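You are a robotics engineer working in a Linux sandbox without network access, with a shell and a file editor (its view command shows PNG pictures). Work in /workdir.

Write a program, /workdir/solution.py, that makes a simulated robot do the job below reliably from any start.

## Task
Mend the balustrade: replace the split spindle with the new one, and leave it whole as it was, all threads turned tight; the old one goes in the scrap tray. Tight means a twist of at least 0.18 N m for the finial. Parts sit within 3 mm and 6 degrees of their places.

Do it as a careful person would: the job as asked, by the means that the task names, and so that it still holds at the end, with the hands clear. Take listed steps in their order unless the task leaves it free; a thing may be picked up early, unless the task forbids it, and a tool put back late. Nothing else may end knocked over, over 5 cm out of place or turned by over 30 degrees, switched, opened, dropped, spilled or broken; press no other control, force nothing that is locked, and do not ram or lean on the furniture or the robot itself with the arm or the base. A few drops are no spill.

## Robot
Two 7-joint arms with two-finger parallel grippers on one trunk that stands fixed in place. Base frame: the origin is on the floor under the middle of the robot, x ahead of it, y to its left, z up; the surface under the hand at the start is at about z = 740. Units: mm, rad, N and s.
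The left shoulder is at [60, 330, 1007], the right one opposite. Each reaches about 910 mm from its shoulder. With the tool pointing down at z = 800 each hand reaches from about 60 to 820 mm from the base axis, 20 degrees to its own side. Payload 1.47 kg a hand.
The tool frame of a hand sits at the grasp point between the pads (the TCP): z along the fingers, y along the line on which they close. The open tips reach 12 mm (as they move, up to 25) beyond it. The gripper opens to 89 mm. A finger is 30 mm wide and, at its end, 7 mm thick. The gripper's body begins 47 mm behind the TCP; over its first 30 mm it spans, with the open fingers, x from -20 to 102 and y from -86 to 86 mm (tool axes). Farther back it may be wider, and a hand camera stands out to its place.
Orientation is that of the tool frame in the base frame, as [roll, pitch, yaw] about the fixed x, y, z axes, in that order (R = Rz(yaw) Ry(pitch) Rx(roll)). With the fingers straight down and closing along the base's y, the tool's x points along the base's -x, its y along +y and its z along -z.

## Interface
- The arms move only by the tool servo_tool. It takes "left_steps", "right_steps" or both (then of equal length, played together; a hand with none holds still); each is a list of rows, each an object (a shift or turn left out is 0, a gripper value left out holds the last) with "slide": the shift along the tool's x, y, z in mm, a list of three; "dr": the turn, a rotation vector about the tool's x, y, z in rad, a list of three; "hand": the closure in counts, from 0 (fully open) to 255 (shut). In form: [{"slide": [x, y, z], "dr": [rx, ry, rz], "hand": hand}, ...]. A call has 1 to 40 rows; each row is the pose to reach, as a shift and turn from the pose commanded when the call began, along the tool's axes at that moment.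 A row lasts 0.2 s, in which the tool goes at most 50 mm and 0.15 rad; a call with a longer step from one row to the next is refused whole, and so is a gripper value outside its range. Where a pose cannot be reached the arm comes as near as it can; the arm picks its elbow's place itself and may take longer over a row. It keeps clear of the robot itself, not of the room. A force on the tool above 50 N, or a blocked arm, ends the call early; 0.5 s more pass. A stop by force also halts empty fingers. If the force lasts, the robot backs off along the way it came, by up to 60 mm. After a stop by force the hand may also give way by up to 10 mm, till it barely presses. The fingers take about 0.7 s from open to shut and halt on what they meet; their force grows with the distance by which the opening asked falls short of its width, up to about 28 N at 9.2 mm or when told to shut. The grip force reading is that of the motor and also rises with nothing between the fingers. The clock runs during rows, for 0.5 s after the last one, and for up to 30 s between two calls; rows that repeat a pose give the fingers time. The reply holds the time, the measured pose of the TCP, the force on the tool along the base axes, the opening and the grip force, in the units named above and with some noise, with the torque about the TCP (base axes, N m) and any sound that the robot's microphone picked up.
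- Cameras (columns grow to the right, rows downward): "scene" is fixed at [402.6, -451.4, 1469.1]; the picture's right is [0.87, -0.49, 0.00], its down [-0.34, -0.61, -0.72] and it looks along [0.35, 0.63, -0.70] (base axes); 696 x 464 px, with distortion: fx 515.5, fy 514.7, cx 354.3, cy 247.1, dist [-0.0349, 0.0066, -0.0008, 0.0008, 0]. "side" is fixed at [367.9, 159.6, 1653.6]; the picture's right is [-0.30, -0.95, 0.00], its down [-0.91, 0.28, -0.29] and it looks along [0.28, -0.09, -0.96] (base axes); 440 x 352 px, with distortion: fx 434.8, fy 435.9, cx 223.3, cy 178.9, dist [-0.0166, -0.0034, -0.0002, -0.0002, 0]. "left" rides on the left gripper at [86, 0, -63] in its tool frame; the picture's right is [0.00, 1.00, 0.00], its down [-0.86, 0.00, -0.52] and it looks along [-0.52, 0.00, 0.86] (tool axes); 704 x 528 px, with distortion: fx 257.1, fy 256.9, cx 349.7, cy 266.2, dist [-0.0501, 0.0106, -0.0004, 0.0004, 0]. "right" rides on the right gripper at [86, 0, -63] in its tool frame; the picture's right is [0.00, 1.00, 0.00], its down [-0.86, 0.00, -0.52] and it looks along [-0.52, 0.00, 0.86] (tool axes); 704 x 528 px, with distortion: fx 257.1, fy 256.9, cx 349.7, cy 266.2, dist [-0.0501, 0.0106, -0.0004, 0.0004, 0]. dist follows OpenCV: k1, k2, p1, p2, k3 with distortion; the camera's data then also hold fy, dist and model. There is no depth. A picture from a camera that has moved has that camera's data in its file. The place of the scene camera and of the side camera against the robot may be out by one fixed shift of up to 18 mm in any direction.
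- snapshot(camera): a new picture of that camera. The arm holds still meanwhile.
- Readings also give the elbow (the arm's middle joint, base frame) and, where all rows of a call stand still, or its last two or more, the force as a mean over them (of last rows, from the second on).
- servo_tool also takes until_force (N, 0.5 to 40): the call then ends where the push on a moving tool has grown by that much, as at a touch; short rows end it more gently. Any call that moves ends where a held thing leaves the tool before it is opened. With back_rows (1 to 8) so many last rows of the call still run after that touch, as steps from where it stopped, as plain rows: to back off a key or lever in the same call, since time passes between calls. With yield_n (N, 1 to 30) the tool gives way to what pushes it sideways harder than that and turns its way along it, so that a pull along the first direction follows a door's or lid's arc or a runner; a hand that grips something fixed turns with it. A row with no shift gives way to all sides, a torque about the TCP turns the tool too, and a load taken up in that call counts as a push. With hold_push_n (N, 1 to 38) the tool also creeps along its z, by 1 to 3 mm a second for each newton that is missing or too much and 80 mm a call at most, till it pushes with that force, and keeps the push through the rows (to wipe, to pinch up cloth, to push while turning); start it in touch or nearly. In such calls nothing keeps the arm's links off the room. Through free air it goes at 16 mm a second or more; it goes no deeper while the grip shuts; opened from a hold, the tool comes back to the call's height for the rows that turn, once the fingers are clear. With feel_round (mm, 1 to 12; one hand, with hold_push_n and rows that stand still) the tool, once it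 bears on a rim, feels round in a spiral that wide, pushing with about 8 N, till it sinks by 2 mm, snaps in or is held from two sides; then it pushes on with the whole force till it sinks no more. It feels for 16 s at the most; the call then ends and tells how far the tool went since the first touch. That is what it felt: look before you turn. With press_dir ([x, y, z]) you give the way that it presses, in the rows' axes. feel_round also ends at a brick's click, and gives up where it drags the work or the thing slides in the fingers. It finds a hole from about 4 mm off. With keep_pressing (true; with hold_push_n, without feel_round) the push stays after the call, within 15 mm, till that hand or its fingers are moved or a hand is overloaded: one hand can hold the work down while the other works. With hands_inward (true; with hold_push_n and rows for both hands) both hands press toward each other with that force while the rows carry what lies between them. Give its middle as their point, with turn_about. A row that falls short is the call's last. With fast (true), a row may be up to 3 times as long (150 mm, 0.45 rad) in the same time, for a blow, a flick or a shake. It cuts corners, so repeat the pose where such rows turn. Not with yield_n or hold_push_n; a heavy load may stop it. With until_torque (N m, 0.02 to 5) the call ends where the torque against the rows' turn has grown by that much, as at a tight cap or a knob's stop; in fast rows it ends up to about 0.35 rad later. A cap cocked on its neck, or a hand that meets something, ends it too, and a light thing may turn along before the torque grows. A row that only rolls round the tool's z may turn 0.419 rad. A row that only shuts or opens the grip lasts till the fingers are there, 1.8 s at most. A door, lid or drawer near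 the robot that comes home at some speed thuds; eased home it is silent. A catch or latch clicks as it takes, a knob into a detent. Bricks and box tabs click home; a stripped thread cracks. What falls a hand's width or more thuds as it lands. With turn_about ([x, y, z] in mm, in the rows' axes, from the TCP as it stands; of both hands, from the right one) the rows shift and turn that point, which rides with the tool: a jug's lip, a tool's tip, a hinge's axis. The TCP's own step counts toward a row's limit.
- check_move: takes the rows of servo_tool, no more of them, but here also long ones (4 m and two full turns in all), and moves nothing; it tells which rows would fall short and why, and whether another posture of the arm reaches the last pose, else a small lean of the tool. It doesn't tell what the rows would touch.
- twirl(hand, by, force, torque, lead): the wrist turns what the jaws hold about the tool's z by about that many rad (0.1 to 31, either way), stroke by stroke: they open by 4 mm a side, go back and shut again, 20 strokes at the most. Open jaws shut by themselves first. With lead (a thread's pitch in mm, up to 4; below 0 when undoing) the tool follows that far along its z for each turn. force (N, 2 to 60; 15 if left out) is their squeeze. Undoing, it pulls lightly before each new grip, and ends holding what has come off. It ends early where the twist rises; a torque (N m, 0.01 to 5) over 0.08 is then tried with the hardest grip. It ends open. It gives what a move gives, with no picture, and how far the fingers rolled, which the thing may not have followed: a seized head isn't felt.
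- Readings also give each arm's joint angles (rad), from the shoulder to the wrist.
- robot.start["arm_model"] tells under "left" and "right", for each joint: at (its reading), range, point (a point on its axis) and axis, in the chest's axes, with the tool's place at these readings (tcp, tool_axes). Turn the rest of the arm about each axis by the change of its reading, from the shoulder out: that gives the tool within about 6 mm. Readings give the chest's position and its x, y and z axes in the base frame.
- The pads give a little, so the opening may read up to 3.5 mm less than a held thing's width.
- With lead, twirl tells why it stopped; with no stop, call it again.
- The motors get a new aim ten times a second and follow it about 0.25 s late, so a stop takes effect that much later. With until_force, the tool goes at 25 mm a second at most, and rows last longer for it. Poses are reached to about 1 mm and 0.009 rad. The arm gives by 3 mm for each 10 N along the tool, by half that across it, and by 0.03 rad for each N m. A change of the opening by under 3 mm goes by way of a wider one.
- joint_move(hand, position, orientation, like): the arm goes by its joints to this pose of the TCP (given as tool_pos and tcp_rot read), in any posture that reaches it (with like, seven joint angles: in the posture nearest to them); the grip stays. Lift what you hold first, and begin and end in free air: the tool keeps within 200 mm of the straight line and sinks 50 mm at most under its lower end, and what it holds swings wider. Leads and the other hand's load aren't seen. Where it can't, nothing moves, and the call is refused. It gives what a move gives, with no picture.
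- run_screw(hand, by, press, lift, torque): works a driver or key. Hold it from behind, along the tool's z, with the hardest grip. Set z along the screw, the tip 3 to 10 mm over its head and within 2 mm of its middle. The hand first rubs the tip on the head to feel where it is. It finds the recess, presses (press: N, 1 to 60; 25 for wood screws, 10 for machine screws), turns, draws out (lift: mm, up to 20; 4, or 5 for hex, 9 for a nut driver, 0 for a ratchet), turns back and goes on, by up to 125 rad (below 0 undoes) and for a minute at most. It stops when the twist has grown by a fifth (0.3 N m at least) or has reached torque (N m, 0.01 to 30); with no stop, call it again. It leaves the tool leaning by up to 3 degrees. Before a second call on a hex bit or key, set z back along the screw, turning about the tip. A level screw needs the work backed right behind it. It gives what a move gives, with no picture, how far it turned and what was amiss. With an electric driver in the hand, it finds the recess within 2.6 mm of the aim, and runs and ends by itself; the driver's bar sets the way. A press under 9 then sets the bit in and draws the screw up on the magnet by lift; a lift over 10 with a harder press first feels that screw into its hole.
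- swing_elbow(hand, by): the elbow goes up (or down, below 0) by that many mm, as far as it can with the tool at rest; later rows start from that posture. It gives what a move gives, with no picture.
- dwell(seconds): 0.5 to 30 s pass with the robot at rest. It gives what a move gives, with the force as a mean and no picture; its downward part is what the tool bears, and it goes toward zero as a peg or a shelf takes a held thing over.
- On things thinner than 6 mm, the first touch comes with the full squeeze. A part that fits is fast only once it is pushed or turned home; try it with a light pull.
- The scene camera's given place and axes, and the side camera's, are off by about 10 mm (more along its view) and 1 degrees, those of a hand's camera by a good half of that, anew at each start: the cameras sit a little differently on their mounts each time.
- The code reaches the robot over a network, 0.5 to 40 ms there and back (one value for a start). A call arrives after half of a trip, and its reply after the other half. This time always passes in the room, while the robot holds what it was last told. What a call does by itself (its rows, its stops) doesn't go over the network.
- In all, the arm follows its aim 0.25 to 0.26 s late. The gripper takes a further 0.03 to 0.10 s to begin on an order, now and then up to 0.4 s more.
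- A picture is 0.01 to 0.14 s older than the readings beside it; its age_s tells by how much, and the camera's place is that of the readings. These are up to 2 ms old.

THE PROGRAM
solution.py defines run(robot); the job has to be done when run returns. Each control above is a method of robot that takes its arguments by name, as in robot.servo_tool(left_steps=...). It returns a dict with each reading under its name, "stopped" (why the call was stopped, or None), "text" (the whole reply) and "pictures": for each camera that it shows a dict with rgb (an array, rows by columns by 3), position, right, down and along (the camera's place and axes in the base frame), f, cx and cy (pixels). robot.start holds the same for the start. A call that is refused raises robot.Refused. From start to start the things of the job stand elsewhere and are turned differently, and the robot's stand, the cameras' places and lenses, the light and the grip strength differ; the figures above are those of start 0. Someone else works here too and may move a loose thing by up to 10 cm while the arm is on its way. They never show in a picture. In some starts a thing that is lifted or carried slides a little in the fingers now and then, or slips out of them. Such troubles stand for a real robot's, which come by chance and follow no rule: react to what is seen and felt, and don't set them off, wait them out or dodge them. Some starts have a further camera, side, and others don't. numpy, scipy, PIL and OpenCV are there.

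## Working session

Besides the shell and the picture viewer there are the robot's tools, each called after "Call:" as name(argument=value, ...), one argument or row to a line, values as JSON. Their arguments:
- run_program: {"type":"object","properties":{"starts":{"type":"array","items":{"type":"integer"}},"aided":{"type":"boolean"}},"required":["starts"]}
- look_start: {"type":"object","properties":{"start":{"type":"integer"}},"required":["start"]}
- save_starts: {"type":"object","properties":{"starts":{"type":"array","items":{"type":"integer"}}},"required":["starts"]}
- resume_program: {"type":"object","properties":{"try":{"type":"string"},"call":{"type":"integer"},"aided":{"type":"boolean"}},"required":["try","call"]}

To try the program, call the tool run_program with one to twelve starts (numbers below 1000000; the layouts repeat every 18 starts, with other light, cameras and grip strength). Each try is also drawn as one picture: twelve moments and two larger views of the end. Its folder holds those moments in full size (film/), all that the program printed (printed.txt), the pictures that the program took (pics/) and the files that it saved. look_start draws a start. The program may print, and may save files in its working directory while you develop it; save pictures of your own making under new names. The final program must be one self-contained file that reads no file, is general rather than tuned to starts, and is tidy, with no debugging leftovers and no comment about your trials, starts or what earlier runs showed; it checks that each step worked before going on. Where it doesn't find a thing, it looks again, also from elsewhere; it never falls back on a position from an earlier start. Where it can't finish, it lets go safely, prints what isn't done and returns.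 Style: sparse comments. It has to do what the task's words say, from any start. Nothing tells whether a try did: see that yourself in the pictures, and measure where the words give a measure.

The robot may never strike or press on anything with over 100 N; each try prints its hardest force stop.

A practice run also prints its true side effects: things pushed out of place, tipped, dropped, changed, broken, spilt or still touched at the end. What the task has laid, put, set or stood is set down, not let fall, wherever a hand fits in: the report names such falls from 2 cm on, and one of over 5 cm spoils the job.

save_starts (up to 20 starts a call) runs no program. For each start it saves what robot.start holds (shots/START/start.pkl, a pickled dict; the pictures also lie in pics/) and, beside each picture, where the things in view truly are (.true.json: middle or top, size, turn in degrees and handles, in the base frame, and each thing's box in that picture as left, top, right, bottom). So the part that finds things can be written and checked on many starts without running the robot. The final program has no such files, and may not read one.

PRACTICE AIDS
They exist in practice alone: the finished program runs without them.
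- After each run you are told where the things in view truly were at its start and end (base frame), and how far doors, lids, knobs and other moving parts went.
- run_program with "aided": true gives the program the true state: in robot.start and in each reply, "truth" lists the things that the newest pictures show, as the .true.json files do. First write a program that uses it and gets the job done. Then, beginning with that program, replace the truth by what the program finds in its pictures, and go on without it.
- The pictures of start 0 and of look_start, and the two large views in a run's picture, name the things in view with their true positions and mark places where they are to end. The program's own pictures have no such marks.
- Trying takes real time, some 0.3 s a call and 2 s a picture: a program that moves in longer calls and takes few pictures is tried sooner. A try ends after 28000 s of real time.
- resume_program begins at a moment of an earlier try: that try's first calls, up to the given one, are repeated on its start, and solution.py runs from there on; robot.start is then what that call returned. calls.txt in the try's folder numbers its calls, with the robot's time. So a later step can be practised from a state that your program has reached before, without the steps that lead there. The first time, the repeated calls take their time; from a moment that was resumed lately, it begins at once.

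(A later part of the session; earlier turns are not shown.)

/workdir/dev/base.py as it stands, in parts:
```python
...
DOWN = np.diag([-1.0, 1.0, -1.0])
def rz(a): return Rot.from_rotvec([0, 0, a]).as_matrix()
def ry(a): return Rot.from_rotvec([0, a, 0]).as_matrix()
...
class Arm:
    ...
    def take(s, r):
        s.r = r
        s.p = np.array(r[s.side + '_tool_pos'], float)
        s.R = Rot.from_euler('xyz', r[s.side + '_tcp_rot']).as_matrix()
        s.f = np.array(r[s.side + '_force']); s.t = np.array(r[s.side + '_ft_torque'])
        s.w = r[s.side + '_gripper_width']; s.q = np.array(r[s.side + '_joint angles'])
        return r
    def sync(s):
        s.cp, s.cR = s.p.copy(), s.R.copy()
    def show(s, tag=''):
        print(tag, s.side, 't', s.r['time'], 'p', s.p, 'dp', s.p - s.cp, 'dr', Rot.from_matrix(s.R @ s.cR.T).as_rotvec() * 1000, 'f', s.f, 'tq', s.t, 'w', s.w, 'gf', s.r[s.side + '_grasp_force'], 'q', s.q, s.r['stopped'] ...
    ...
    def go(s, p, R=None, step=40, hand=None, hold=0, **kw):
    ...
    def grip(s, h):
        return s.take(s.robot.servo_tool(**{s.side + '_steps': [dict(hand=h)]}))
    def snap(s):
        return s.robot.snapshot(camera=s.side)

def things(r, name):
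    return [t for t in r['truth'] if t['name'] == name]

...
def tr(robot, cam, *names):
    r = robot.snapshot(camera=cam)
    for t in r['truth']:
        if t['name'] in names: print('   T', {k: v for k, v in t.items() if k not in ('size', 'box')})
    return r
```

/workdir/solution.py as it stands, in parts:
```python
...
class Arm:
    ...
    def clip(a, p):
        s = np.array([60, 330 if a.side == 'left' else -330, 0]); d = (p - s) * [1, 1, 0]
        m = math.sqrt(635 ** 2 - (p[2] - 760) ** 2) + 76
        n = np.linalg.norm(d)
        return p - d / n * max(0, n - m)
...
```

View /workdir/v/a.png

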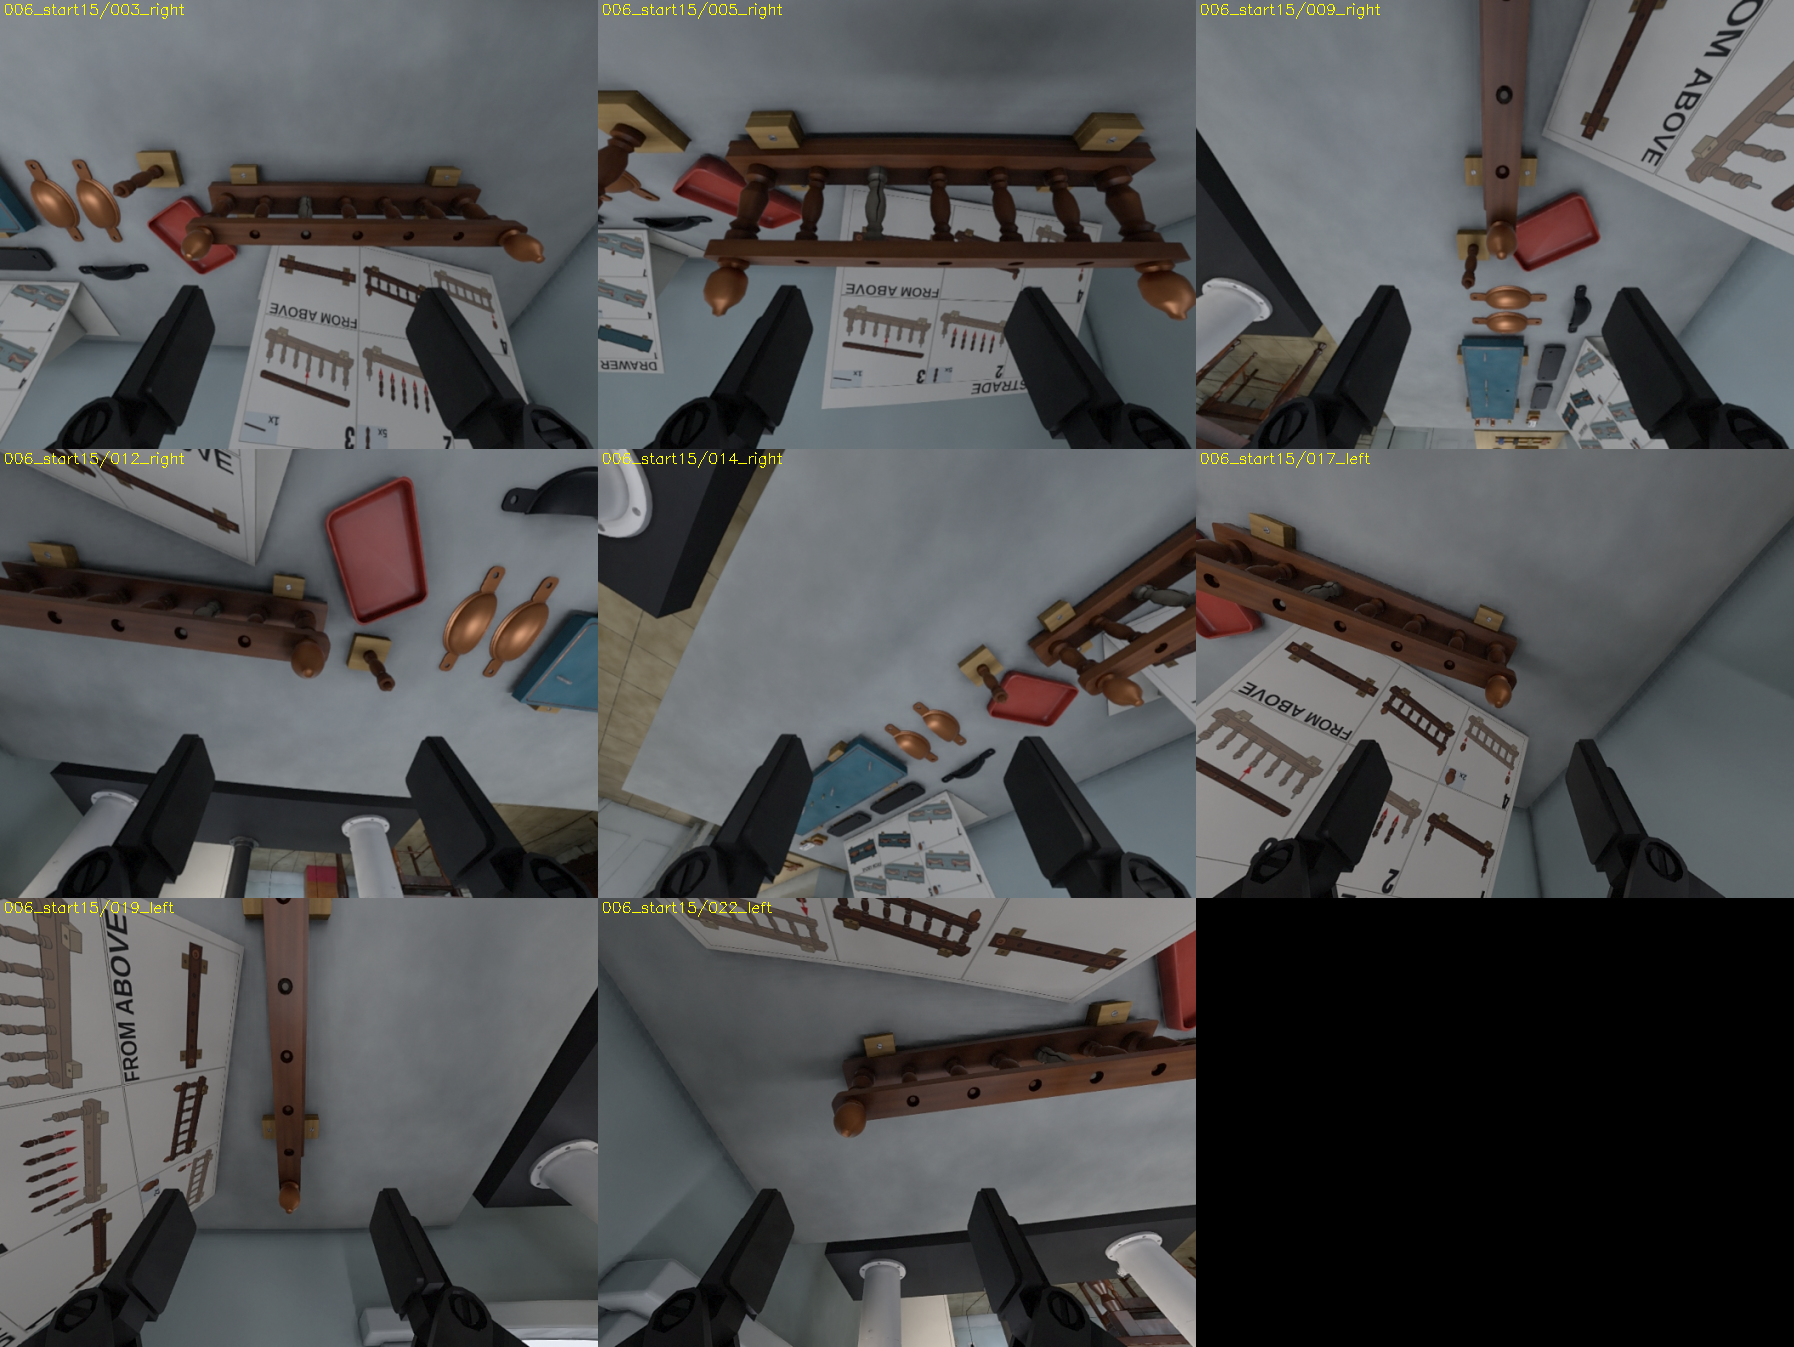

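```bash
cd /workdir; python3 -c "
import pickle,json,numpy as np
from scipy.spatial.transform import Rotation as Rot
np.set_printoptions(precision=2,suppress=True,linewidth=200)
for s in list(range(18))+[18,21,39,1005]:
    d=pickle.load(open(f'shots/{s}/start.pkl','rb'))
    o=[]
    for h in ('left','right'):
        R=Rot.from_euler('xyz',d[h+'_tcp_rot']).as_matrix(); p=d['pictures'][h]
        o+=[np.round(R.T@(p['position']-d[h+'_tool_pos'])),R.T@p['along']]
    print(s,*o)
d=pickle.load(open('shots/3/start.pkl','rb')); print(d['arm_model']['left']['point'])
"
```

```text
0 [ 86.   1. -63.] [-0.52  0.    0.86] [ 85.  -0. -64.] [-0.52  0.    0.86]
1 [ 85.   0. -63.] [-0.52 -0.    0.86] [ 86.  -0. -64.] [-0.52 -0.    0.86]
2 [ 87.  -0. -63.] [-0.52  0.    0.86] [ 87.   1. -64.] [-0.52  0.    0.86]
3 [ 86.  -0. -63.] [-0.52  0.    0.86] [ 87.   0. -63.] [-0.52  0.    0.86]
4 [ 86.  -1. -62.] [-0.52 -0.    0.86] [ 87.  -0. -64.] [-0.52 -0.    0.86]
5 [ 86.  -0. -63.] [-0.52 -0.    0.86] [ 86.  -0. -64.] [-0.52 -0.    0.86]
6 [ 85.  -0. -63.] [-0.52  0.    0.86] [ 86.  -0. -64.] [-0.52  0.    0.86]
7 [ 87.   0. -63.] [-0.52 -0.    0.86] [ 86.   1. -64.] [-0.52 -0.    0.86]
8 [ 86.  -0. -63.] [-0.52 -0.    0.86] [ 87.  -0. -64.] [-0.52 -0.    0.86]
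9 [ 86.  -1. -63.] [-0.52  0.    0.86] [ 87.  -0. -64.] [-0.52  0.    0.86]
10 [ 86.  -1. -63.] [-0.52  0.    0.86] [ 87.   0. -64.] [-0.52  0.    0.86]
11 [ 86.   1. -63.] [-0.52 -0.    0.86] [ 85.   0. -64.] [-0.52 -0.    0.86]
12 [ 86.   1. -63.] [-0.52 -0.    0.86] [ 86.  -0. -64.] [-0.52 -0.    0.86]
13 [ 86.  -0. -63.] [-0.52 -0.    0.86] [ 87.   0. -64.] [-0.52 -0.    0.86]
14 [ 86.   1. -63.] [-0.52  0.    0.86] [ 85.  -1. -64.] [-0.52  0.    0.86]
15 [ 87.   1. -63.] [-0.52  0.    0.86] [ 86.   0. -64.] [-0.51  0.    0.86]
16 [ 85.  -1. -61.] [-0.52 -0.    0.86] [ 87.  -1. -63.] [-0.52 -0.    0.86]
17 [ 86.   0. -63.] [-0.52 -0.    0.86] [ 86.  -0. -64.] [-0.52 -0.    0.86]
18 [ 88.  -0. -62.] [-0.52 -0.    0.86] [ 86.   1. -64.] [-0.52 -0.    0.86]
21 [ 86.   1. -63.] [-0.52  0.    0.86] [ 86.  -0. -64.] [-0.52 -0.    0.86]
39 [ 87.  -0. -63.] [-0.52 -0.    0.86] [ 86.   1. -64.] [-0.52 -0.    0.86]
1005 [ 86.  -1. -63.] [-0.52  0.    0.86] [ 86.  -1. -64.] [-0.52  0.    0.86]
[[60.0, 330.0, 0.0], [60.0, 330.0, 0.0], [44.1, 194.6, 259.3], [92.3, 211.7, 271.2], [414.6, 344.1, 315.0], [414.6, 344.1, 315.0], [482.0, 379.3, 218.0]]
```

```bash
cd /workdir; cat > dev/e6.py <<'E'
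import pickle, builtins
LOG = open('log.txt', 'w', buffering=1)
def print(*a): builtins.print(*a, file=LOG)
def yawR(a, tilt=0): return rz(a) @ ry(-tilt) @ DOWN

def run(robot):
    log = []
    try: job(robot, log)
    finally:
        for l in log: l['pic'] = {**l['pic'], 'rgb': cv2.imencode('.png', np.asarray(l['pic']['rgb']))[1]}
        pickle.dump(log, open('views.pkl', 'wb'))

def job(robot, log):
    L, R = Arm(robot, 'left'), Arm(robot, 'right')
    C = np.array(things(robot.start, 'top rail')[0]['centre']); C[2] = 0
    Z = np.array([0, 0, 1.])
    def shot(a, tag, name=None):
        r = a.snap(); log.append(dict(tag=tag, side=a.side, p=a.p, R=a.R, w=a.w, q=a.q, pic=r['pictures'][a.side], truth=r['truth']))
        if name:
            ts = sorted(things(r, name), key=lambda t: np.linalg.norm(np.array(t.get('centre', t.get('top')))[:2] - a.p[:2]))
            if ts:
                t = ts[0]; c = np.array(t.get('centre', t.get('top')))
                print('SHOT', len(log) - 1, tag, 't', a.r['time'], name, c, 'inhand', a.R.T @ (c - a.p), 'yaw', t['yaw'], 'tilt', t.get('tilt'), 'w', a.w)
                return c, t
            print('SHOT', tag, name, 'not seen')
    def fine(a, p, Q=None, tol=0.6):
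        Q = a.cR if Q is None else Q
        a.go(p, Q)
        for i in range(6):
            e = a.p - p; er = Rot.from_matrix(a.R @ Q.T).as_rotvec()
            if np.linalg.norm(e[:2]) < tol and abs(er[2]) < 0.004: break
            a.cp = a.cp + 0.45 * e; a.cR = Rot.from_rotvec(0.45 * er).as_matrix() @ a.cR
            a.go(p, Q)
        print('  fine', i, a.p - p, Rot.from_matrix(a.R @ Q.T).as_rotvec() * 1000)
    def roll(a, ang, dz=0, rate=0.41, **kw):
        n = math.ceil(abs(ang) / rate)
        rows = [dict(slide=[0, 0, dz * i / n], dr=[0, 0, ang * i / n]) for i in range(1, n + 1)]
        r = a.take(robot.servo_tool(**{a.side + '_steps': rows}, **kw))
        a.cp = a.cp + a.cR[:, 2] * dz; a.cR = a.cR @ rz(ang)
        a.show('  roll %.1f' % ang)
        if r['stopped'] or 'hold_push_n' in kw: a.sync()
    def held(a, tag):
        if a.w < 5: a.show('LOST ' + tag); robot.dwell(seconds=2); tr(robot, 'side', 'finial', 'top rail', 'split spindle', 'spindle'); shot(a, 'lost'); builtins.print('lost', tag); raise StopIteration
    def home(a):
        s = 1 if a.side == 'left' else -1
        p = [420, 250 * s, 1000]; Q = yawR(s * 0.8)
        a.take(robot.joint_move(hand=a.side, position=p, orientation=Rot.from_matrix(Q).as_euler('xyz').tolist(), like=[0.2, -0.3, 0, 2.2, 0, 1.2, -2.2])); a.show('home'); a.sync()
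    try:
        home(R); home(L)
        park = {'left': np.array([500., C[1] + 200, 0]), 'right': np.array([400., -200, 0])}
        post = {'left': C + [0, 165, 0], 'right': C - [0, 165, 0]}
        for a in (R, L):
            y0 = 0.2 if a is L else -3.2
            P = post[a.side]
            a.go(P + 925 * Z, yawR(y0), hand=110); shot(a, 'prefin')
            fine(a, P + 884 * Z, tol=1); a.grip(255); shot(a, 'gripfin', 'finial')
            for k in range(16):
                roll(a, -3.1, -0.49)
                if k > 10:
                    z = a.p[2]
                    a.go(a.cp + [0, 0, 3.5]); print('   pull', a.p[2] - z, a.f)
                    if a.p[2] - z > 1.8: break
                    a.go(a.cp - [0, 0, 3.5])
                a.grip(150); roll(a, 3.1); a.grip(255)
            shot(a, 'off', 'finial')
            a.go(P + 915 * Z, yawR(y0 + 1.5)); shot(a, 'lifted', 'finial'); held(a, 'finial lifted')
            a.go(P + [-80, 0, 915]); a.go(park[a.side] + 785 * Z); shot(a, 'carried', 'finial'); held(a, 'finial carried')
            a.go(park[a.side] + 764 * Z, step=2, until_force=3); shot(a, 'down', 'finial')
            a.grip(110); a.go(a.cp + 70 * Z); shot(a, 'parked', 'finial')
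            a.go(np.r_[a.cp[:2], 950])
        Q = yawR(np.pi / 2)
        L.go(C + 930 * Z, Q); shot(L, 'prerail')
        fine(L, C + 868.5 * Z, Q); L.grip(255); L.show('rail'); shot(L, 'griprail', 'top rail')
        L.go(C + 905 * Z, step=3, until_force=15); L.show('lift'); shot(L, 'raillifted', 'top rail'); held(L, 'rail lifted')
        rp = np.array([290., 130, 0])
        L.go(rp + 905 * Z, step=25); L.go(rp + 780 * Z, step=25); print(L.r['left_elbow']); shot(L, 'railcarried', 'top rail'); held(L, 'rail carried')
        L.go(rp + 762 * Z, step=2, until_force=3); L.grip(110); L.go(rp + 900 * Z); shot(L, 'railparked', 'top rail')
        L.go([380, 280, 960]); print(L.r['left_elbow'])
        S = C + [0, -55, 806]
        Q = yawR(0.0, 0.8)
        R.grip(140)
        R.go(S - 130 * Q[:, 2], Q); R.show('presplit'); shot(R, 'presplit')
        fine(R, S - 14 * Q[:, 2], Q, 1); R.grip(255); R.show('split'); shot(R, 'gripsplit', 'split spindle')
        R.go(R.cp + 25 * Z, step=3, until_force=15); R.show('lift'); shot(R, 'splitlifted', 'split spindle'); held(R, 'split lifted')
        R.go(R.cp + [-40, 0, 90]); shot(R, 'splitlifted', 'split spindle')
        t = things(robot.snapshot(camera='side'), 'scrap tray') or things(robot.start, 'scrap tray')
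        t = t[0]; T = np.array(t['top']); print('tray', t)
        az = math.radians(t['yaw'] + 90); want = math.atan2(T[1] + 330, T[0] - 60)
        az = want + (az - want + np.pi / 2) % np.pi - np.pi / 2
        az += np.clip(want - az, -0.3, 0.3) if abs(T[1] - C[1]) > 200 else 0
        R.go([520, -150, 950], yawR(-1.4)); R.show(); shot(R, 'splitcarried', 'split spindle'); held(R, 'split carried')
        R.go([520, -150, 950], yawR(az - np.pi)); R.show()
        Q = yawR(az - np.pi, -(np.pi / 2 - 0.8 - 0.15))
        g = T - 14 * Q[:, 2]
        R.go(g + 170 * Z, Q); R.show('overtray'); shot(R, 'overtray', 'split spindle'); held(R, 'split carried')
        R.go(g + 45 * Z, Q, step=20); R.show(R.r['right_elbow']); shot(R, 'overtray2', 'split spindle'); shot(R, 'overtray2', 'scrap tray')
        R.go(g + 10 * Z, step=2, until_force=2.5); shot(R, 'intray', 'split spindle'); robot.snapshot(camera='side')
        R.grip(170); R.go(R.cp + 60 * Z); shot(R, 'laid', 'split spindle'); R.go(g + 170 * Z)
        R.go([520, -150, 950], yawR(-1.57)); R.take(robot.swing_elbow(hand='right', by=300))
        N = C + [-40, -262, 0]
        Q = yawR(-0.8)
        R.go(N + 900 * Z, Q, hand=120); c, t = shot(R, 'prenew', 'spindle'); N = np.r_[c[:2], 0]
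        fine(R, N + 826 * Z, Q); R.grip(255); R.show('new'); shot(R, 'gripnew', 'spindle')
        R.go(N + 850 * Z, step=3, until_force=15); R.show('lift'); shot(R, 'newlifted', 'spindle'); held(R, 'new lifted')
        Q = yawR(0)
        R.go(N + 880 * Z); R.go(N + [-20, 0, 880], Q); R.go(C + [-60, -55, 880]); R.go(C + [-60, -55, 860]); R.show(); shot(R, 'newcarried', 'spindle'); held(R, 'new carried')
        fine(R, C + [0, -55, 855], Q); shot(R, 'overhole', 'spindle')
        R.go(C + [0, -55, 833], step=1.5, until_force=5); shot(R, 'inhole', 'spindle')
        R.grip(170); R.go(R.cp + 70 * Z); shot(R, 'newplaced', 'spindle')
        R.go([420, -250, 950], yawR(-1.5))
        Q = yawR(np.pi / 2)
        L.go(rp + 850 * Z, Q); c, t = shot(L, 'prerail2', 'top rail'); rp = np.r_[c[:2], 0]
        fine(L, rp + 790 * Z, yawR(math.radians(t['yaw']) % np.pi)); fine(L, rp + 767 * Z); L.grip(255); L.show('rail'); shot(L, 'griprail2', 'top rail')
        L.go(rp + 905 * Z, step=25); shot(L, 'raillifted2', 'top rail'); held(L, 'rail lifted2')
        L.go(C + 905 * Z, Q, step=25); c, t = shot(L, 'railover', 'top rail'); held(L, 'rail carried2')
        off = (c - L.p) * [0, 1, 0]
        fine(L, C - off + 895 * Z, Q); shot(L, 'railover', 'top rail')
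        L.go(C - off + 864 * Z, step=1.5, until_force=6); shot(L, 'railon', 'top rail')
        if L.p[2] > 872:
            L.go(L.cp, hold=3, hold_push_n=8, feel_round=4); shot(L, 'railfelt', 'top rail')
        L.grip(110); L.go(C + 930 * Z); shot(L, 'railplaced', 'top rail'); L.go([420, 250, 950])
        for a in (R, L):
            y0 = 0.2 if a is L else -3.2
            P = post[a.side]; K = park[a.side]
            a.go(K + 850 * Z, yawR(y0 + 1.5), hand=110); c, t = shot(a, 'prefin2', 'finial'); K = np.r_[c[:2], 0]
            fine(a, K + 820 * Z, tol=2); fine(a, K + 769 * Z); a.grip(255); shot(a, 'gripfin2', 'finial')
            a.go(K + 915 * Z); shot(a, 'lifted2', 'finial'); held(a, 'finial lifted2')
            a.go(P + 915 * Z, yawR(y0 + 3.1)); fine(a, P + 900 * Z); shot(a, 'overstud', 'finial'); held(a, 'finial carried2')
            a.go(P + 884 * Z, step=1.5, until_force=4); shot(a, 'onstud', 'finial')
            for k in range(18):
                kw = dict(hold_push_n=4) if k < 2 else {}
                roll(a, 3.1, 0.49, rate=0.41 if k < 11 else 0.1, until_torque=0.25, **kw)
                if k < 3 or k > 10: shot(a, 'turned', 'finial')
                if a.r['stopped'] and k > 5: break
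                z = a.p[2]
                a.grip(150); a.go(P + z * Z, yawR(y0)); roll(a, -3.1); a.grip(255)
            a.go(a.cp, hold=3); a.show('tight')
            a.grip(110); a.go(P + 925 * Z); shot(a, 'done', 'finial')
            a.go(np.r_[park[a.side][:2], 950], yawR(y0 + 1.5))
    except StopIteration:
        pass
E
cat dev/base.py dev/e6.py > solution.py
```

```text
(no output)
```

Call:
run_program(
  starts=[0,2,4,5,7,8,12,13],
  aided=true,
)

```text
start 0: the program ran to its end; ended at 227 s after 166 calls; force stops 0; side effects: none; picture: runs/008_start0/film.png
truly, at the start (base frame, mm): spindle middle [610.0, 200.0, 805.0], turned -90.0 degrees; spindle middle [610.0, 145.0, 805.0], turned -90.0 degrees; spindle middle [610.0, 90.0, 805.0], turned -90.0 degrees; spindle middle [570.0, -172.0, 793.0], turned -90.0 degrees; spindle middle [610.0, -20.0, 805.0], turned -90.0 degrees; top rail middle [610.0, 90.0, 848.0], turned -90.0 degrees; finial middle [610.0, 255.0, 875.0], turned -90.0 degrees; finial middle [610.0, -75.0, 875.0], turned -90.0 degrees; split spindle middle [610.0, 35.0, 805.0], turned -90.0 degrees; scrap tray top [698.0, 80.0, 744.0], turned 4.0 degrees
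truly, at the end (base frame, mm): spindle middle [610.0, 200.0, 805.0], turned -90.0 degrees; spindle middle [610.0, 145.0, 805.0], turned -90.0 degrees; spindle middle [610.0, 90.0, 805.0], turned -90.0 degrees; spindle middle [570.0, -172.0, 793.0], turned -90.0 degrees; spindle middle [610.0, -20.0, 805.0], turned -90.0 degrees; top rail middle [291.0, 132.0, 746.0], turned -90.0 degrees; finial middle [501.0, 291.0, 760.0], turned -27.0 degrees; finial middle [400.0, -200.0, 760.0], turned -29.0 degrees; split spindle middle [610.0, 35.0, 805.0], turned -90.0 degrees; scrap tray top [698.0, 80.0, 744.0], turned 4.0 degrees; copper cup pull middle [630.0, -290.0, 752.0], turned 0.0 degrees; copper cup pull middle [630.0, -365.0, 752.0], turned 0.0 degrees; scrap tray middle [698.0, 80.0, 751.0], turned 4.0 degrees; unwaxed cup pull middle [780.0, -339.0, 752.0], turned -86.0 degrees
lost rail carried

start 2: the program ran to its end; ended at 510 s after 398 calls; force stops 2, the hardest at 67 N; side effects: none; picture: runs/008_start2/film.png
truly, at the start (base frame, mm): spindle middle [610.0, 200.0, 805.0], turned -90.0 degrees; spindle middle [610.0, 145.0, 805.0], turned -90.0 degrees; spindle middle [610.0, 90.0, 805.0], turned -90.0 degrees; spindle middle [570.0, -172.0, 793.0], turned -90.0 degrees; spindle middle [610.0, -20.0, 805.0], turned -90.0 degrees; top rail middle [610.0, 90.0, 848.0], turned -90.0 degrees; finial middle [610.0, 255.0, 875.0], turned -90.0 degrees; finial middle [610.0, -75.0, 875.0], turned -90.0 degrees; split spindle middle [610.0, 35.0, 805.0], turned -90.0 degrees; scrap tray top [734.0, -170.0, 744.0], turned 86.0 degrees
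truly, at the end (base frame, mm): spindle middle [610.0, 200.0, 805.0], turned -90.0 degrees; spindle middle [610.0, 145.0, 805.0], turned -90.0 degrees; spindle middle [610.0, 90.0, 805.0], turned -90.0 degrees; spindle middle [610.0, 35.0, 805.0], turned -44.0 degrees; spindle middle [610.0, -20.0, 805.0], turned -90.0 degrees; top rail middle [611.0, 90.0, 849.0], turned -90.0 degrees; finial middle [610.0, 255.0, 878.0], turned 127.0 degrees; finial middle [610.0, -75.0, 875.0], turned 55.0 degrees; split spindle middle [731.0, -168.0, 753.0], turned 103.0 degrees; scrap tray top [734.0, -170.0, 744.0], turned 86.0 degrees; copper cup pull middle [630.0, -290.0, 752.0], turned 0.0 degrees; copper cup pull middle [630.0, -365.0, 752.0], turned 0.0 degrees; scrap tray middle [734.0, -170.0, 751.0], turned 86.0 degrees; leaflet middle [894.0, 136.0, 873.0], turned -94.0 degrees

start 4: the program ran to its end; ended at 526 s after 392 calls; force stops 3, the hardest at 71 N; side effects: none; picture: runs/008_start4/film.png
truly, at the start (base frame, mm): spindle middle [610.0, 250.0, 805.0], turned -90.0 degrees; spindle middle [610.0, 195.0, 805.0], turned -90.0 degrees; spindle middle [610.0, 140.0, 805.0], turned -90.0 degrees; spindle middle [570.0, -122.0, 793.0], turned -90.0 degrees; spindle middle [610.0, 30.0, 805.0], turned -90.0 degrees; top rail middle [610.0, 140.0, 848.0], turned -90.0 degrees; finial middle [610.0, 305.0, 875.0], turned -90.0 degrees; finial middle [610.0, -25.0, 875.0], turned -90.0 degrees; split spindle middle [610.0, 85.0, 805.0], turned -90.0 degrees; scrap tray top [733.0, -138.0, 744.0], turned -91.0 degrees; copper cup pull middle [630.0, -240.0, 752.0], turned 0.0 degrees; copper cup pull middle [630.0, -315.0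, 752.0], turned 0.0 degrees; scrap tray middle [733.0, -138.0, 751.0], turned -91.0 degrees
truly, at the end (base frame, mm): spindle middle [610.0, 250.0, 805.0], turned -90.0 degrees; spindle middle [610.0, 195.0, 805.0], turned -90.0 degrees; spindle middle [610.0, 140.0, 805.0], turned -90.0 degrees; spindle middle [610.0, 85.0, 805.0], turned -43.0 degrees; spindle middle [610.0, 30.0, 805.0], turned -90.0 degrees; top rail middle [610.0, 139.0, 848.0], turned -90.0 degrees; finial middle [610.0, 305.0, 878.0], turned -142.0 degrees; finial middle [610.0, -25.0, 875.0], turned 52.0 degrees; split spindle middle [731.0, -131.0, 753.0], turned 104.0 degrees; scrap tray top [733.0, -138.0, 744.0], turned -91.0 degrees; copper cup pull middle [630.0, -240.0, 752.0], turned 0.0 degrees; copper cup pull middle [630.0, -315.0, 752.0], turned 0.0 degrees; scrap tray middle [733.0, -138.0, 751.0], turned -91.0 degrees; unwaxed cup pull middle [780.0, -289.0, 752.0], turned -86.0 degrees

start 5: the program ran to its end; ended at 102 s after 69 calls; force stops 0; side effects: none; picture: runs/008_start5/film.png
truly, at the start (base frame, mm): spindle middle [610.0, 200.0, 805.0], turned -90.0 degrees; spindle middle [610.0, 145.0, 805.0], turned -90.0 degrees; spindle middle [610.0, 90.0, 805.0], turned -90.0 degrees; spindle middle [570.0, -172.0, 793.0], turned -90.0 degrees; spindle middle [610.0, -20.0, 805.0], turned -90.0 degrees; top rail middle [610.0, 90.0, 848.0], turned -90.0 degrees; finial middle [610.0, 255.0, 875.0], turned -90.0 degrees; finial middle [610.0, -75.0, 875.0], turned -90.0 degrees; split spindle middle [610.0, 35.0, 805.0], turned -90.0 degrees; scrap tray top [676.0, -176.0, 744.0], turned -89.0 degrees
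truly, at the end (base frame, mm): spindle middle [610.0, 200.0, 805.0], turned -90.0 degrees; spindle middle [610.0, 145.0, 805.0], turned -90.0 degrees; spindle middle [610.0, 90.0, 805.0], turned -90.0 degrees; spindle middle [570.0, -172.0, 793.0], turned -90.0 degrees; spindle middle [610.0, -20.0, 805.0], turned -90.0 degrees; top rail middle [610.0, 90.0, 848.0], turned -90.0 degrees; finial middle [610.0, 255.0, 875.0], turned -90.0 degrees; finial middle [417.0, -119.0, 754.0], turned -170.0 degrees; split spindle middle [610.0, 35.0, 805.0], turned -90.0 degrees; scrap tray top [676.0, -176.0, 744.0], turned -89.0 degrees; copper cup pull middle [630.0, -290.0, 752.0], turned 0.0 degrees; scrap tray middle [676.0, -176.0, 751.0], turned -89.0 degrees; copper cup pull middle [630.0, -365.0, 752.0], turned 0.0 degrees; unwaxed cup pull middle [780.0, -339.0, 752.0], turned -86.0 degrees; leaflet middle [809.0, 121.0, 873.0], turned -83.0 degrees
lost finial carried

start 7: the program ran to its end; ended at 561 s after 426 calls; force stops 4, the hardest at 61 N; side effects: none; picture: runs/008_start7/film.png
truly, at the start (base frame, mm): spindle middle [610.0, 200.0, 805.0], turned -90.0 degrees; spindle middle [610.0, 145.0, 805.0], turned -90.0 degrees; spindle middle [610.0, 90.0, 805.0], turned -90.0 degrees; spindle middle [570.0, -172.0, 793.0], turned -90.0 degrees; spindle middle [610.0, -20.0, 805.0], turned -90.0 degrees; top rail middle [610.0, 90.0, 848.0], turned -90.0 degrees; finial middle [610.0, 255.0, 875.0], turned -90.0 degrees; finial middle [610.0, -75.0, 875.0], turned -90.0 degrees; split spindle middle [610.0, 35.0, 805.0], turned -90.0 degrees; scrap tray top [721.0, -73.0, 744.0], turned -9.0 degrees; copper cup pull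 middle [630.0, -290.0, 752.0], turned 0.0 degrees; scrap tray middle [721.0, -73.0, 751.0], turned -9.0 degrees; copper cup pull middle [630.0, -365.0, 752.0], turned 0.0 degrees
truly, at the end (base frame, mm): spindle middle [610.0, 200.0, 805.0], turned -90.0 degrees; spindle middle [609.0, 145.0, 805.0], turned -90.0 degrees; spindle middle [610.0, 90.0, 805.0], turned -90.0 degrees; spindle middle [610.0, 35.0, 805.0], turned -44.0 degrees; spindle middle [610.0, -20.0, 805.0], turned -90.0 degrees; top rail middle [610.0, 91.0, 848.0], turned -90.0 degrees; finial middle [610.0, 255.0, 876.0], turned 18.0 degrees; finial middle [610.0, -75.0, 875.0], turned 46.0 degrees; split spindle middle [716.0, -73.0, 753.0], turned 171.0 degrees; scrap tray top [721.0, -73.0, 744.0], turned -9.0 degrees; copper cup pull middle [630.0, -290.0, 752.0], turned 0.0 degrees; copper cup pull middle [630.0, -365.0, 752.0], turned 0.0 degrees; scrap tray middle [721.0, -73.0, 751.0], turned -9.0 degrees; leaflet middle [902.0, 151.0, 873.0], turned -93.0 degrees; unwaxed cup pull middle [780.0, -339.0, 752.0], turned -86.0 degrees

start 8: the program ran to its end; ended at 314 s after 265 calls; force stops 0; side effects: none; picture: runs/008_start8/film.png
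truly, at the start (base frame, mm): spindle middle [610.0, 200.0, 805.0], turned -90.0 degrees; spindle middle [610.0, 145.0, 805.0], turned -90.0 degrees; spindle middle [610.0, 90.0, 805.0], turned -90.0 degrees; spindle middle [570.0, -172.0, 793.0], turned -90.0 degrees; spindle middle [610.0, -20.0, 805.0], turned -90.0 degrees; top rail middle [610.0, 90.0, 848.0], turned -90.0 degrees; finial middle [610.0, 255.0, 875.0], turned -90.0 degrees; finial middle [610.0, -75.0, 875.0], turned -90.0 degrees; split spindle middle [610.0, 35.0, 805.0], turned -90.0 degrees; scrap tray top [721.0, -22.0, 744.0], turned -2.0 degrees; copper cup pull middle [630.0, -290.0, 752.0], turned 0.0 degrees; scrap tray middle [721.0, -22.0, 751.0], turned -2.0 degrees; copper cup pull middle [630.0, -365.0, 752.0], turned 0.0 degrees
truly, at the end (base frame, mm): spindle middle [610.0, 200.0, 805.0], turned -90.0 degrees; spindle middle [610.0, 145.0, 805.0], turned -90.0 degrees; spindle middle [610.0, 90.0, 805.0], turned -90.0 degrees; spindle middle [610.0, 35.0, 805.0], turned -44.0 degrees; spindle middle [610.0, -20.0, 805.0], turned -90.0 degrees; top rail middle [611.0, 89.0, 848.0], turned -90.0 degrees; finial middle [501.0, 290.0, 760.0], turned -28.0 degrees; finial middle [321.0, -238.0, 760.0], turned -35.0 degrees; split spindle middle [716.0, -23.0, 753.0], turned 176.0 degrees; scrap tray top [721.0, -22.0, 744.0], turned -2.0 degrees; copper cup pull middle [630.0, -290.0, 752.0], turned 0.0 degrees; copper cup pull middle [630.0, -365.0, 752.0], turned 0.0 degrees; scrap tray middle [721.0, -22.0, 751.0], turned -2.0 degrees; unwaxed cup pull middle [780.0, -339.0, 752.0], turned -86.0 degrees
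lost finial lifted2

start 12: the program ran to its end; ended at 291 s after 235 calls; force stops 0; side effects: none; picture: runs/008_start12/film.png
truly, at the start (base frame, mm): spindle middle [610.0, 200.0, 805.0], turned -90.0 degrees; spindle middle [610.0, 145.0, 805.0], turned -90.0 degrees; spindle middle [610.0, 90.0, 805.0], turned -90.0 degrees; spindle middle [570.0, -172.0, 793.0], turned -90.0 degrees; spindle middle [610.0, -20.0, 805.0], turned -90.0 degrees; top rail middle [610.0, 90.0, 848.0], turned -90.0 degrees; finial middle [610.0, 255.0, 875.0], turned -90.0 degrees; finial middle [610.0, -75.0, 875.0], turned -90.0 degrees; split spindle middle [610.0, 35.0, 805.0], turned -90.0 degrees; scrap tray top [763.0, -86.0, 744.0], turned -91.0 degrees
truly, at the end (base frame, mm): spindle middle [610.0, 200.0, 805.0], turned -90.0 degrees; spindle middle [610.0, 145.0, 805.0], turned -90.0 degrees; spindle middle [610.0, 90.0, 805.0], turned -90.0 degrees; spindle middle [610.0, 35.0, 805.0], turned -44.0 degrees; spindle middle [610.0, -20.0, 805.0], turned -90.0 degrees; top rail middle [472.0, 103.0, 746.0], turned -87.0 degrees; finial middle [499.0, 291.0, 760.0], turned -27.0 degrees; finial middle [401.0, -200.0, 760.0], turned -28.0 degrees; split spindle middle [762.0, -87.0, 753.0], turned 89.0 degrees; scrap tray top [763.0, -86.0, 744.0], turned -91.0 degrees; leaflet middle [809.0, 204.0, 873.0], turned -86.0 degrees; copper cup pull middle [630.0, -290.0, 752.0], turned 0.0 degrees; scrap tray middle [763.0, -86.0, 751.0], turned -91.0 degrees; copper cup pull middle [630.0, -365.0, 752.0], turned 0.0 degrees; unwaxed cup pull middle [780.0, -339.0, 752.0], turned -86.0 degrees
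lost rail carried2

start 13: the program ran to its end; ended at 297 s after 228 calls; force stops 0; side effects: none; picture: runs/008_start13/film.png
truly, at the start (base frame, mm): spindle middle [610.0, 200.0, 805.0], turned -90.0 degrees; spindle middle [610.0, 145.0, 805.0], turned -90.0 degrees; spindle middle [610.0, 90.0, 805.0], turned -90.0 degrees; spindle middle [570.0, -172.0, 793.0], turned -90.0 degrees; spindle middle [610.0, -20.0, 805.0], turned -90.0 degrees; top rail middle [610.0, 90.0, 848.0], turned -90.0 degrees; finial middle [610.0, 255.0, 875.0], turned -90.0 degrees; finial middle [610.0, -75.0, 875.0], turned -90.0 degrees; split spindle middle [610.0, 35.0, 805.0], turned -90.0 degrees; scrap tray top [758.0, -107.0, 744.0], turned -100.0 degrees
truly, at the end (base frame, mm): spindle middle [610.0, 200.0, 805.0], turned -90.0 degrees; spindle middle [610.0, 145.0, 805.0], turned -90.0 degrees; spindle middle [610.0, 90.0, 805.0], turned -90.0 degrees; spindle middle [610.0, 35.0, 805.0], turned -44.0 degrees; spindle middle [610.0, -20.0, 805.0], turned -90.0 degrees; top rail middle [292.0, 130.0, 746.0], turned -90.0 degrees; finial middle [501.0, 290.0, 760.0], turned -30.0 degrees; finial middle [400.0, -199.0, 760.0], turned -29.0 degrees; split spindle middle [757.0, -106.0, 753.0], turned 79.0 degrees; scrap tray top [758.0, -107.0, 744.0], turned -100.0 degrees; copper cup pull middle [630.0, -290.0, 752.0], turned 0.0 degrees; copper cup pull middle [630.0, -365.0, 752.0], turned 0.0 degrees; unwaxed cup pull middle [780.0, -339.0, 752.0], turned -86.0 degrees; scrap tray middle [758.0, -107.0, 751.0], turned -100.0 degrees
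lost rail lifted2
```

```bash
cd /workdir; F='s/ q \[[^]]*\]//; s/ dr \[[^]]*\]//; s/  */ /g; s/\[ /[/g'; for s in 0 5 8 12 13; do echo == $s; grep -v '^   T' runs/008_start$s/log.txt | tail -6 | sed "$F" | cut -c1-420; done; grep '^   T.*finial' runs/008_start5/log.txt; grep '^   T.*rail' runs/008_start{0,12}/log.txt
```

```text
== 0
lift left t 220.1 p [609.9 89.4 905. ] dp [-0.1 -0.6 0. ] f [-0.3 0.4 0. ] tq [-0.04 -0.01 0.01] w 27.8 gf 27.7 None []
SHOT 16 raillifted t 220.1 top rail [610. 90. 885.] inhand [-0.6 -0.11 20. ] yaw -90.0 tilt 0 w 27.8
 (resync) left t 224.4 p [290.1 131.5 853.4] dp [0.1 1.5 73.4] f [0.6 -0.4 -0.9] tq [0.01 0.06 0.03] w 0.0 gf 21.9 stopped in row 4 (left hand): the held thing left the tool; the commanded pose is now the measured one ['stopped in row 4 (left hand): the held thing left the tool; the commanded pose is now the measured one']
[13.2, 364.1, 1298.2]
SHOT 17 railcarried t 224.4 top rail [291. 132. 746.] inhand [0.04 -1.61 107.39] yaw -90.0 tilt 0 w 0.0
LOST rail carried left t 224.4 p [290.1 131.5 853.4] dp [0. 0. 0.] f [0.6 -0.4 -0.9] tq [0.01 0.06 0.03] w 0.0 gf 21.9 stopped in row 4 (left hand): the held thing left the tool; the commanded pose is now the measured one ['stopped in row 4 (left hand): the held thing left the tool; the commanded pose is now the measured one']
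== 5
 roll -3.1 right t 92.9 p [609.3 -74.5 891.3] dp [-0.7 0.5 0.93] f [-3.5 0.3 1.1] tq [0. 0.1 0. ] w 26.8 gf 28.0 None []
 pull 3.0 [-1.8 1. -1.6]
SHOT 2 off t 93.7 finial [611. -75. 884.] inhand [-1.51 0.21 10.3 ] yaw 66.0 tilt 0 w 26.8
SHOT 3 lifted t 96.6 finial [610. -76. 906.] inhand [-1.4 0.03 10.3 ] yaw -26.0 tilt 0 w 26.8
SHOT 4 carried t 99.5 finial [424. -119. 754.] inhand [83.81 12.64 29.67] yaw -169.0 tilt 88 w 0.0
LOST finial carried right t 99.5 p [400.5 -200.5 783.5] dp [0.5 -0.5 -1.5] f [-0.5 -0.8 -0.1] tq [0. -0.05 -0.03] w 0.0 gf 21.7 None []
== 8
SHOT 43 prefin2 t 305.9 finial [401. -200. 760.] inhand [1.23 -0.29 90.4 ] yaw -30.0 tilt 0 w 51.0
 fine 0 [-0.2 0.1 0.1] [-1.52 3.82 1.4 ]
 fine 2 [-0.5 -0.2 1.2] [-1.78 1.84 0.41]
SHOT 44 gripfin2 t 310.2 finial [321. -238. 760.] inhand [-47.66 -73.87 10.31] yaw -35.0 tilt 0 w 0.2
SHOT 45 lifted2 t 311.6 finial [321. -238. 760.] inhand [-48.68 -74.81 156.08] yaw -35.0 tilt 0 w 0.2
LOST finial lifted2 right t 311.6 p [401.2 -199.3 916.2] dp [0.2 0.7 1.2] f [-0.4 0. -0.1] tq [0.01 -0.02 0.03] w 0.2 gf 22.9 None []
== 12
rail left t 284.0 p [288.8 130.3 767. ] dp [-0.2 0.3 0. ] f [0.8 0.2 0.1] tq [0.01 -0.01 -0.01] w 28.2 gf 28.5 None []
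SHOT 37 griprail2 t 284.0 top rail [289. 130. 747.] inhand [0.34 -0.33 20. ] yaw -90.0 tilt 0 w 28.2
SHOT 38 raillifted2 t 285.7 top rail [287. 130. 887.] inhand [0.24 0.17 19.9 ] yaw -90.0 tilt 0 w 28.2
 (resync) left t 288.8 p [573.8 92.9 903. ] dp [-36.2 2.9 -2. ] f [0.1 0. -0.7] tq [0.02 0.11 0.01] w 0.0 gf 16.6 stopped in row 13 (left hand): the held thing left the tool; the commanded pose is now the measured one ['heard: thud', 'stopped in row 13 (left hand): the held thing left the tool; the commanded pose is now the measured one']
SHOT 39 railover t 288.8 top rail [472. 103. 746.] inhand [-9.77 100.45 157.89] yaw -87.0 tilt 0 w 0.0
LOST rail carried2 left t 288.8 p [573.8 92.9 903. ] dp [0. 0. 0.] f [0.1 0. -0.7] tq [0.02 0.11 0.01] w 0.0 gf 16.6 stopped in row 13 (left hand): the held thing left the tool; the commanded pose is now the measured one ['heard: thud', 'stopped in row 13 (left hand): the held thing left the tool; the commanded pose is now the measured one']
== 13
 fine 0 [0.1 -0.4 -0.8] [-2. -0.6 2.8]
rail left t 292.4 p [290. 128.8 766.2] dp [0. -0.2 -0.8] f [0.4 0.2 -0.6] tq [0.06 -0.01 -0.01] w 27.9 gf 27.9 None ['head pan, tilt: [0.12, 0.815]']
SHOT 37 griprail2 t 292.4 top rail [290. 129. 747.] inhand [-0.24 -0.01 19.2 ] yaw -90.0 tilt 0 w 27.9
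 (resync) left t 294.3 p [288.9 127.5 889.9] dp [-1.1 -1.5 -15.1] f [-0.4 -0.2 1.2] tq [0.03 -0.02 0. ] w 0.1 gf 21.9 stopped in row 6 (left hand): the held thing left the tool; the commanded pose is now the measured one ['head pan, tilt: [0.12, 0.815]', 'stopped in row 6 (left hand): the held thing left the tool; the commanded pose is now the measured one']
SHOT 38 raillifted2 t 294.3 top rail [292. 130. 746.] inhand [-2.92 -1.59 143.92] yaw -90.0 tilt 0 w 0.1
LOST rail lifted2 left t 294.3 p [288.9 127.5 889.9] dp [0. 0. 0.] f [-0.4 -0.2 1.2] tq [0.03 -0.02 0. ] w 0.1 gf 21.9 stopped in row 6 (left hand): the held thing left the tool; the commanded pose is now the measured one ['head pan, tilt: [0.12, 0.815]', 'stopped in row 6 (left hand): the held thing left the tool; the commanded pose is now the measured one']
   T {'name': 'finial', 'centre': [610.0, 255.0, 875.0], 'yaw': -90.0, 'tilt': 0, 'foot_top_z': [855.0, 896.0]}
   T {'name': 'finial', 'centre': [417.0, -119.0, 754.0], 'yaw': -170.0, 'tilt': 90, 'foot_top_z': [738.0, 770.0]}
runs/008_start0/log.txt:   T {'name': 'top rail', 'centre': [291.0, 132.0, 746.0], 'yaw': -90.0, 'tilt': 0, 'foot_top_z': [740.0, 753.0]}
runs/008_start12/log.txt:   T {'name': 'top rail', 'centre': [472.0, 103.0, 746.0], 'yaw': -87.0, 'tilt': 0, 'foot_top_z': [740.0, 753.0]}
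```

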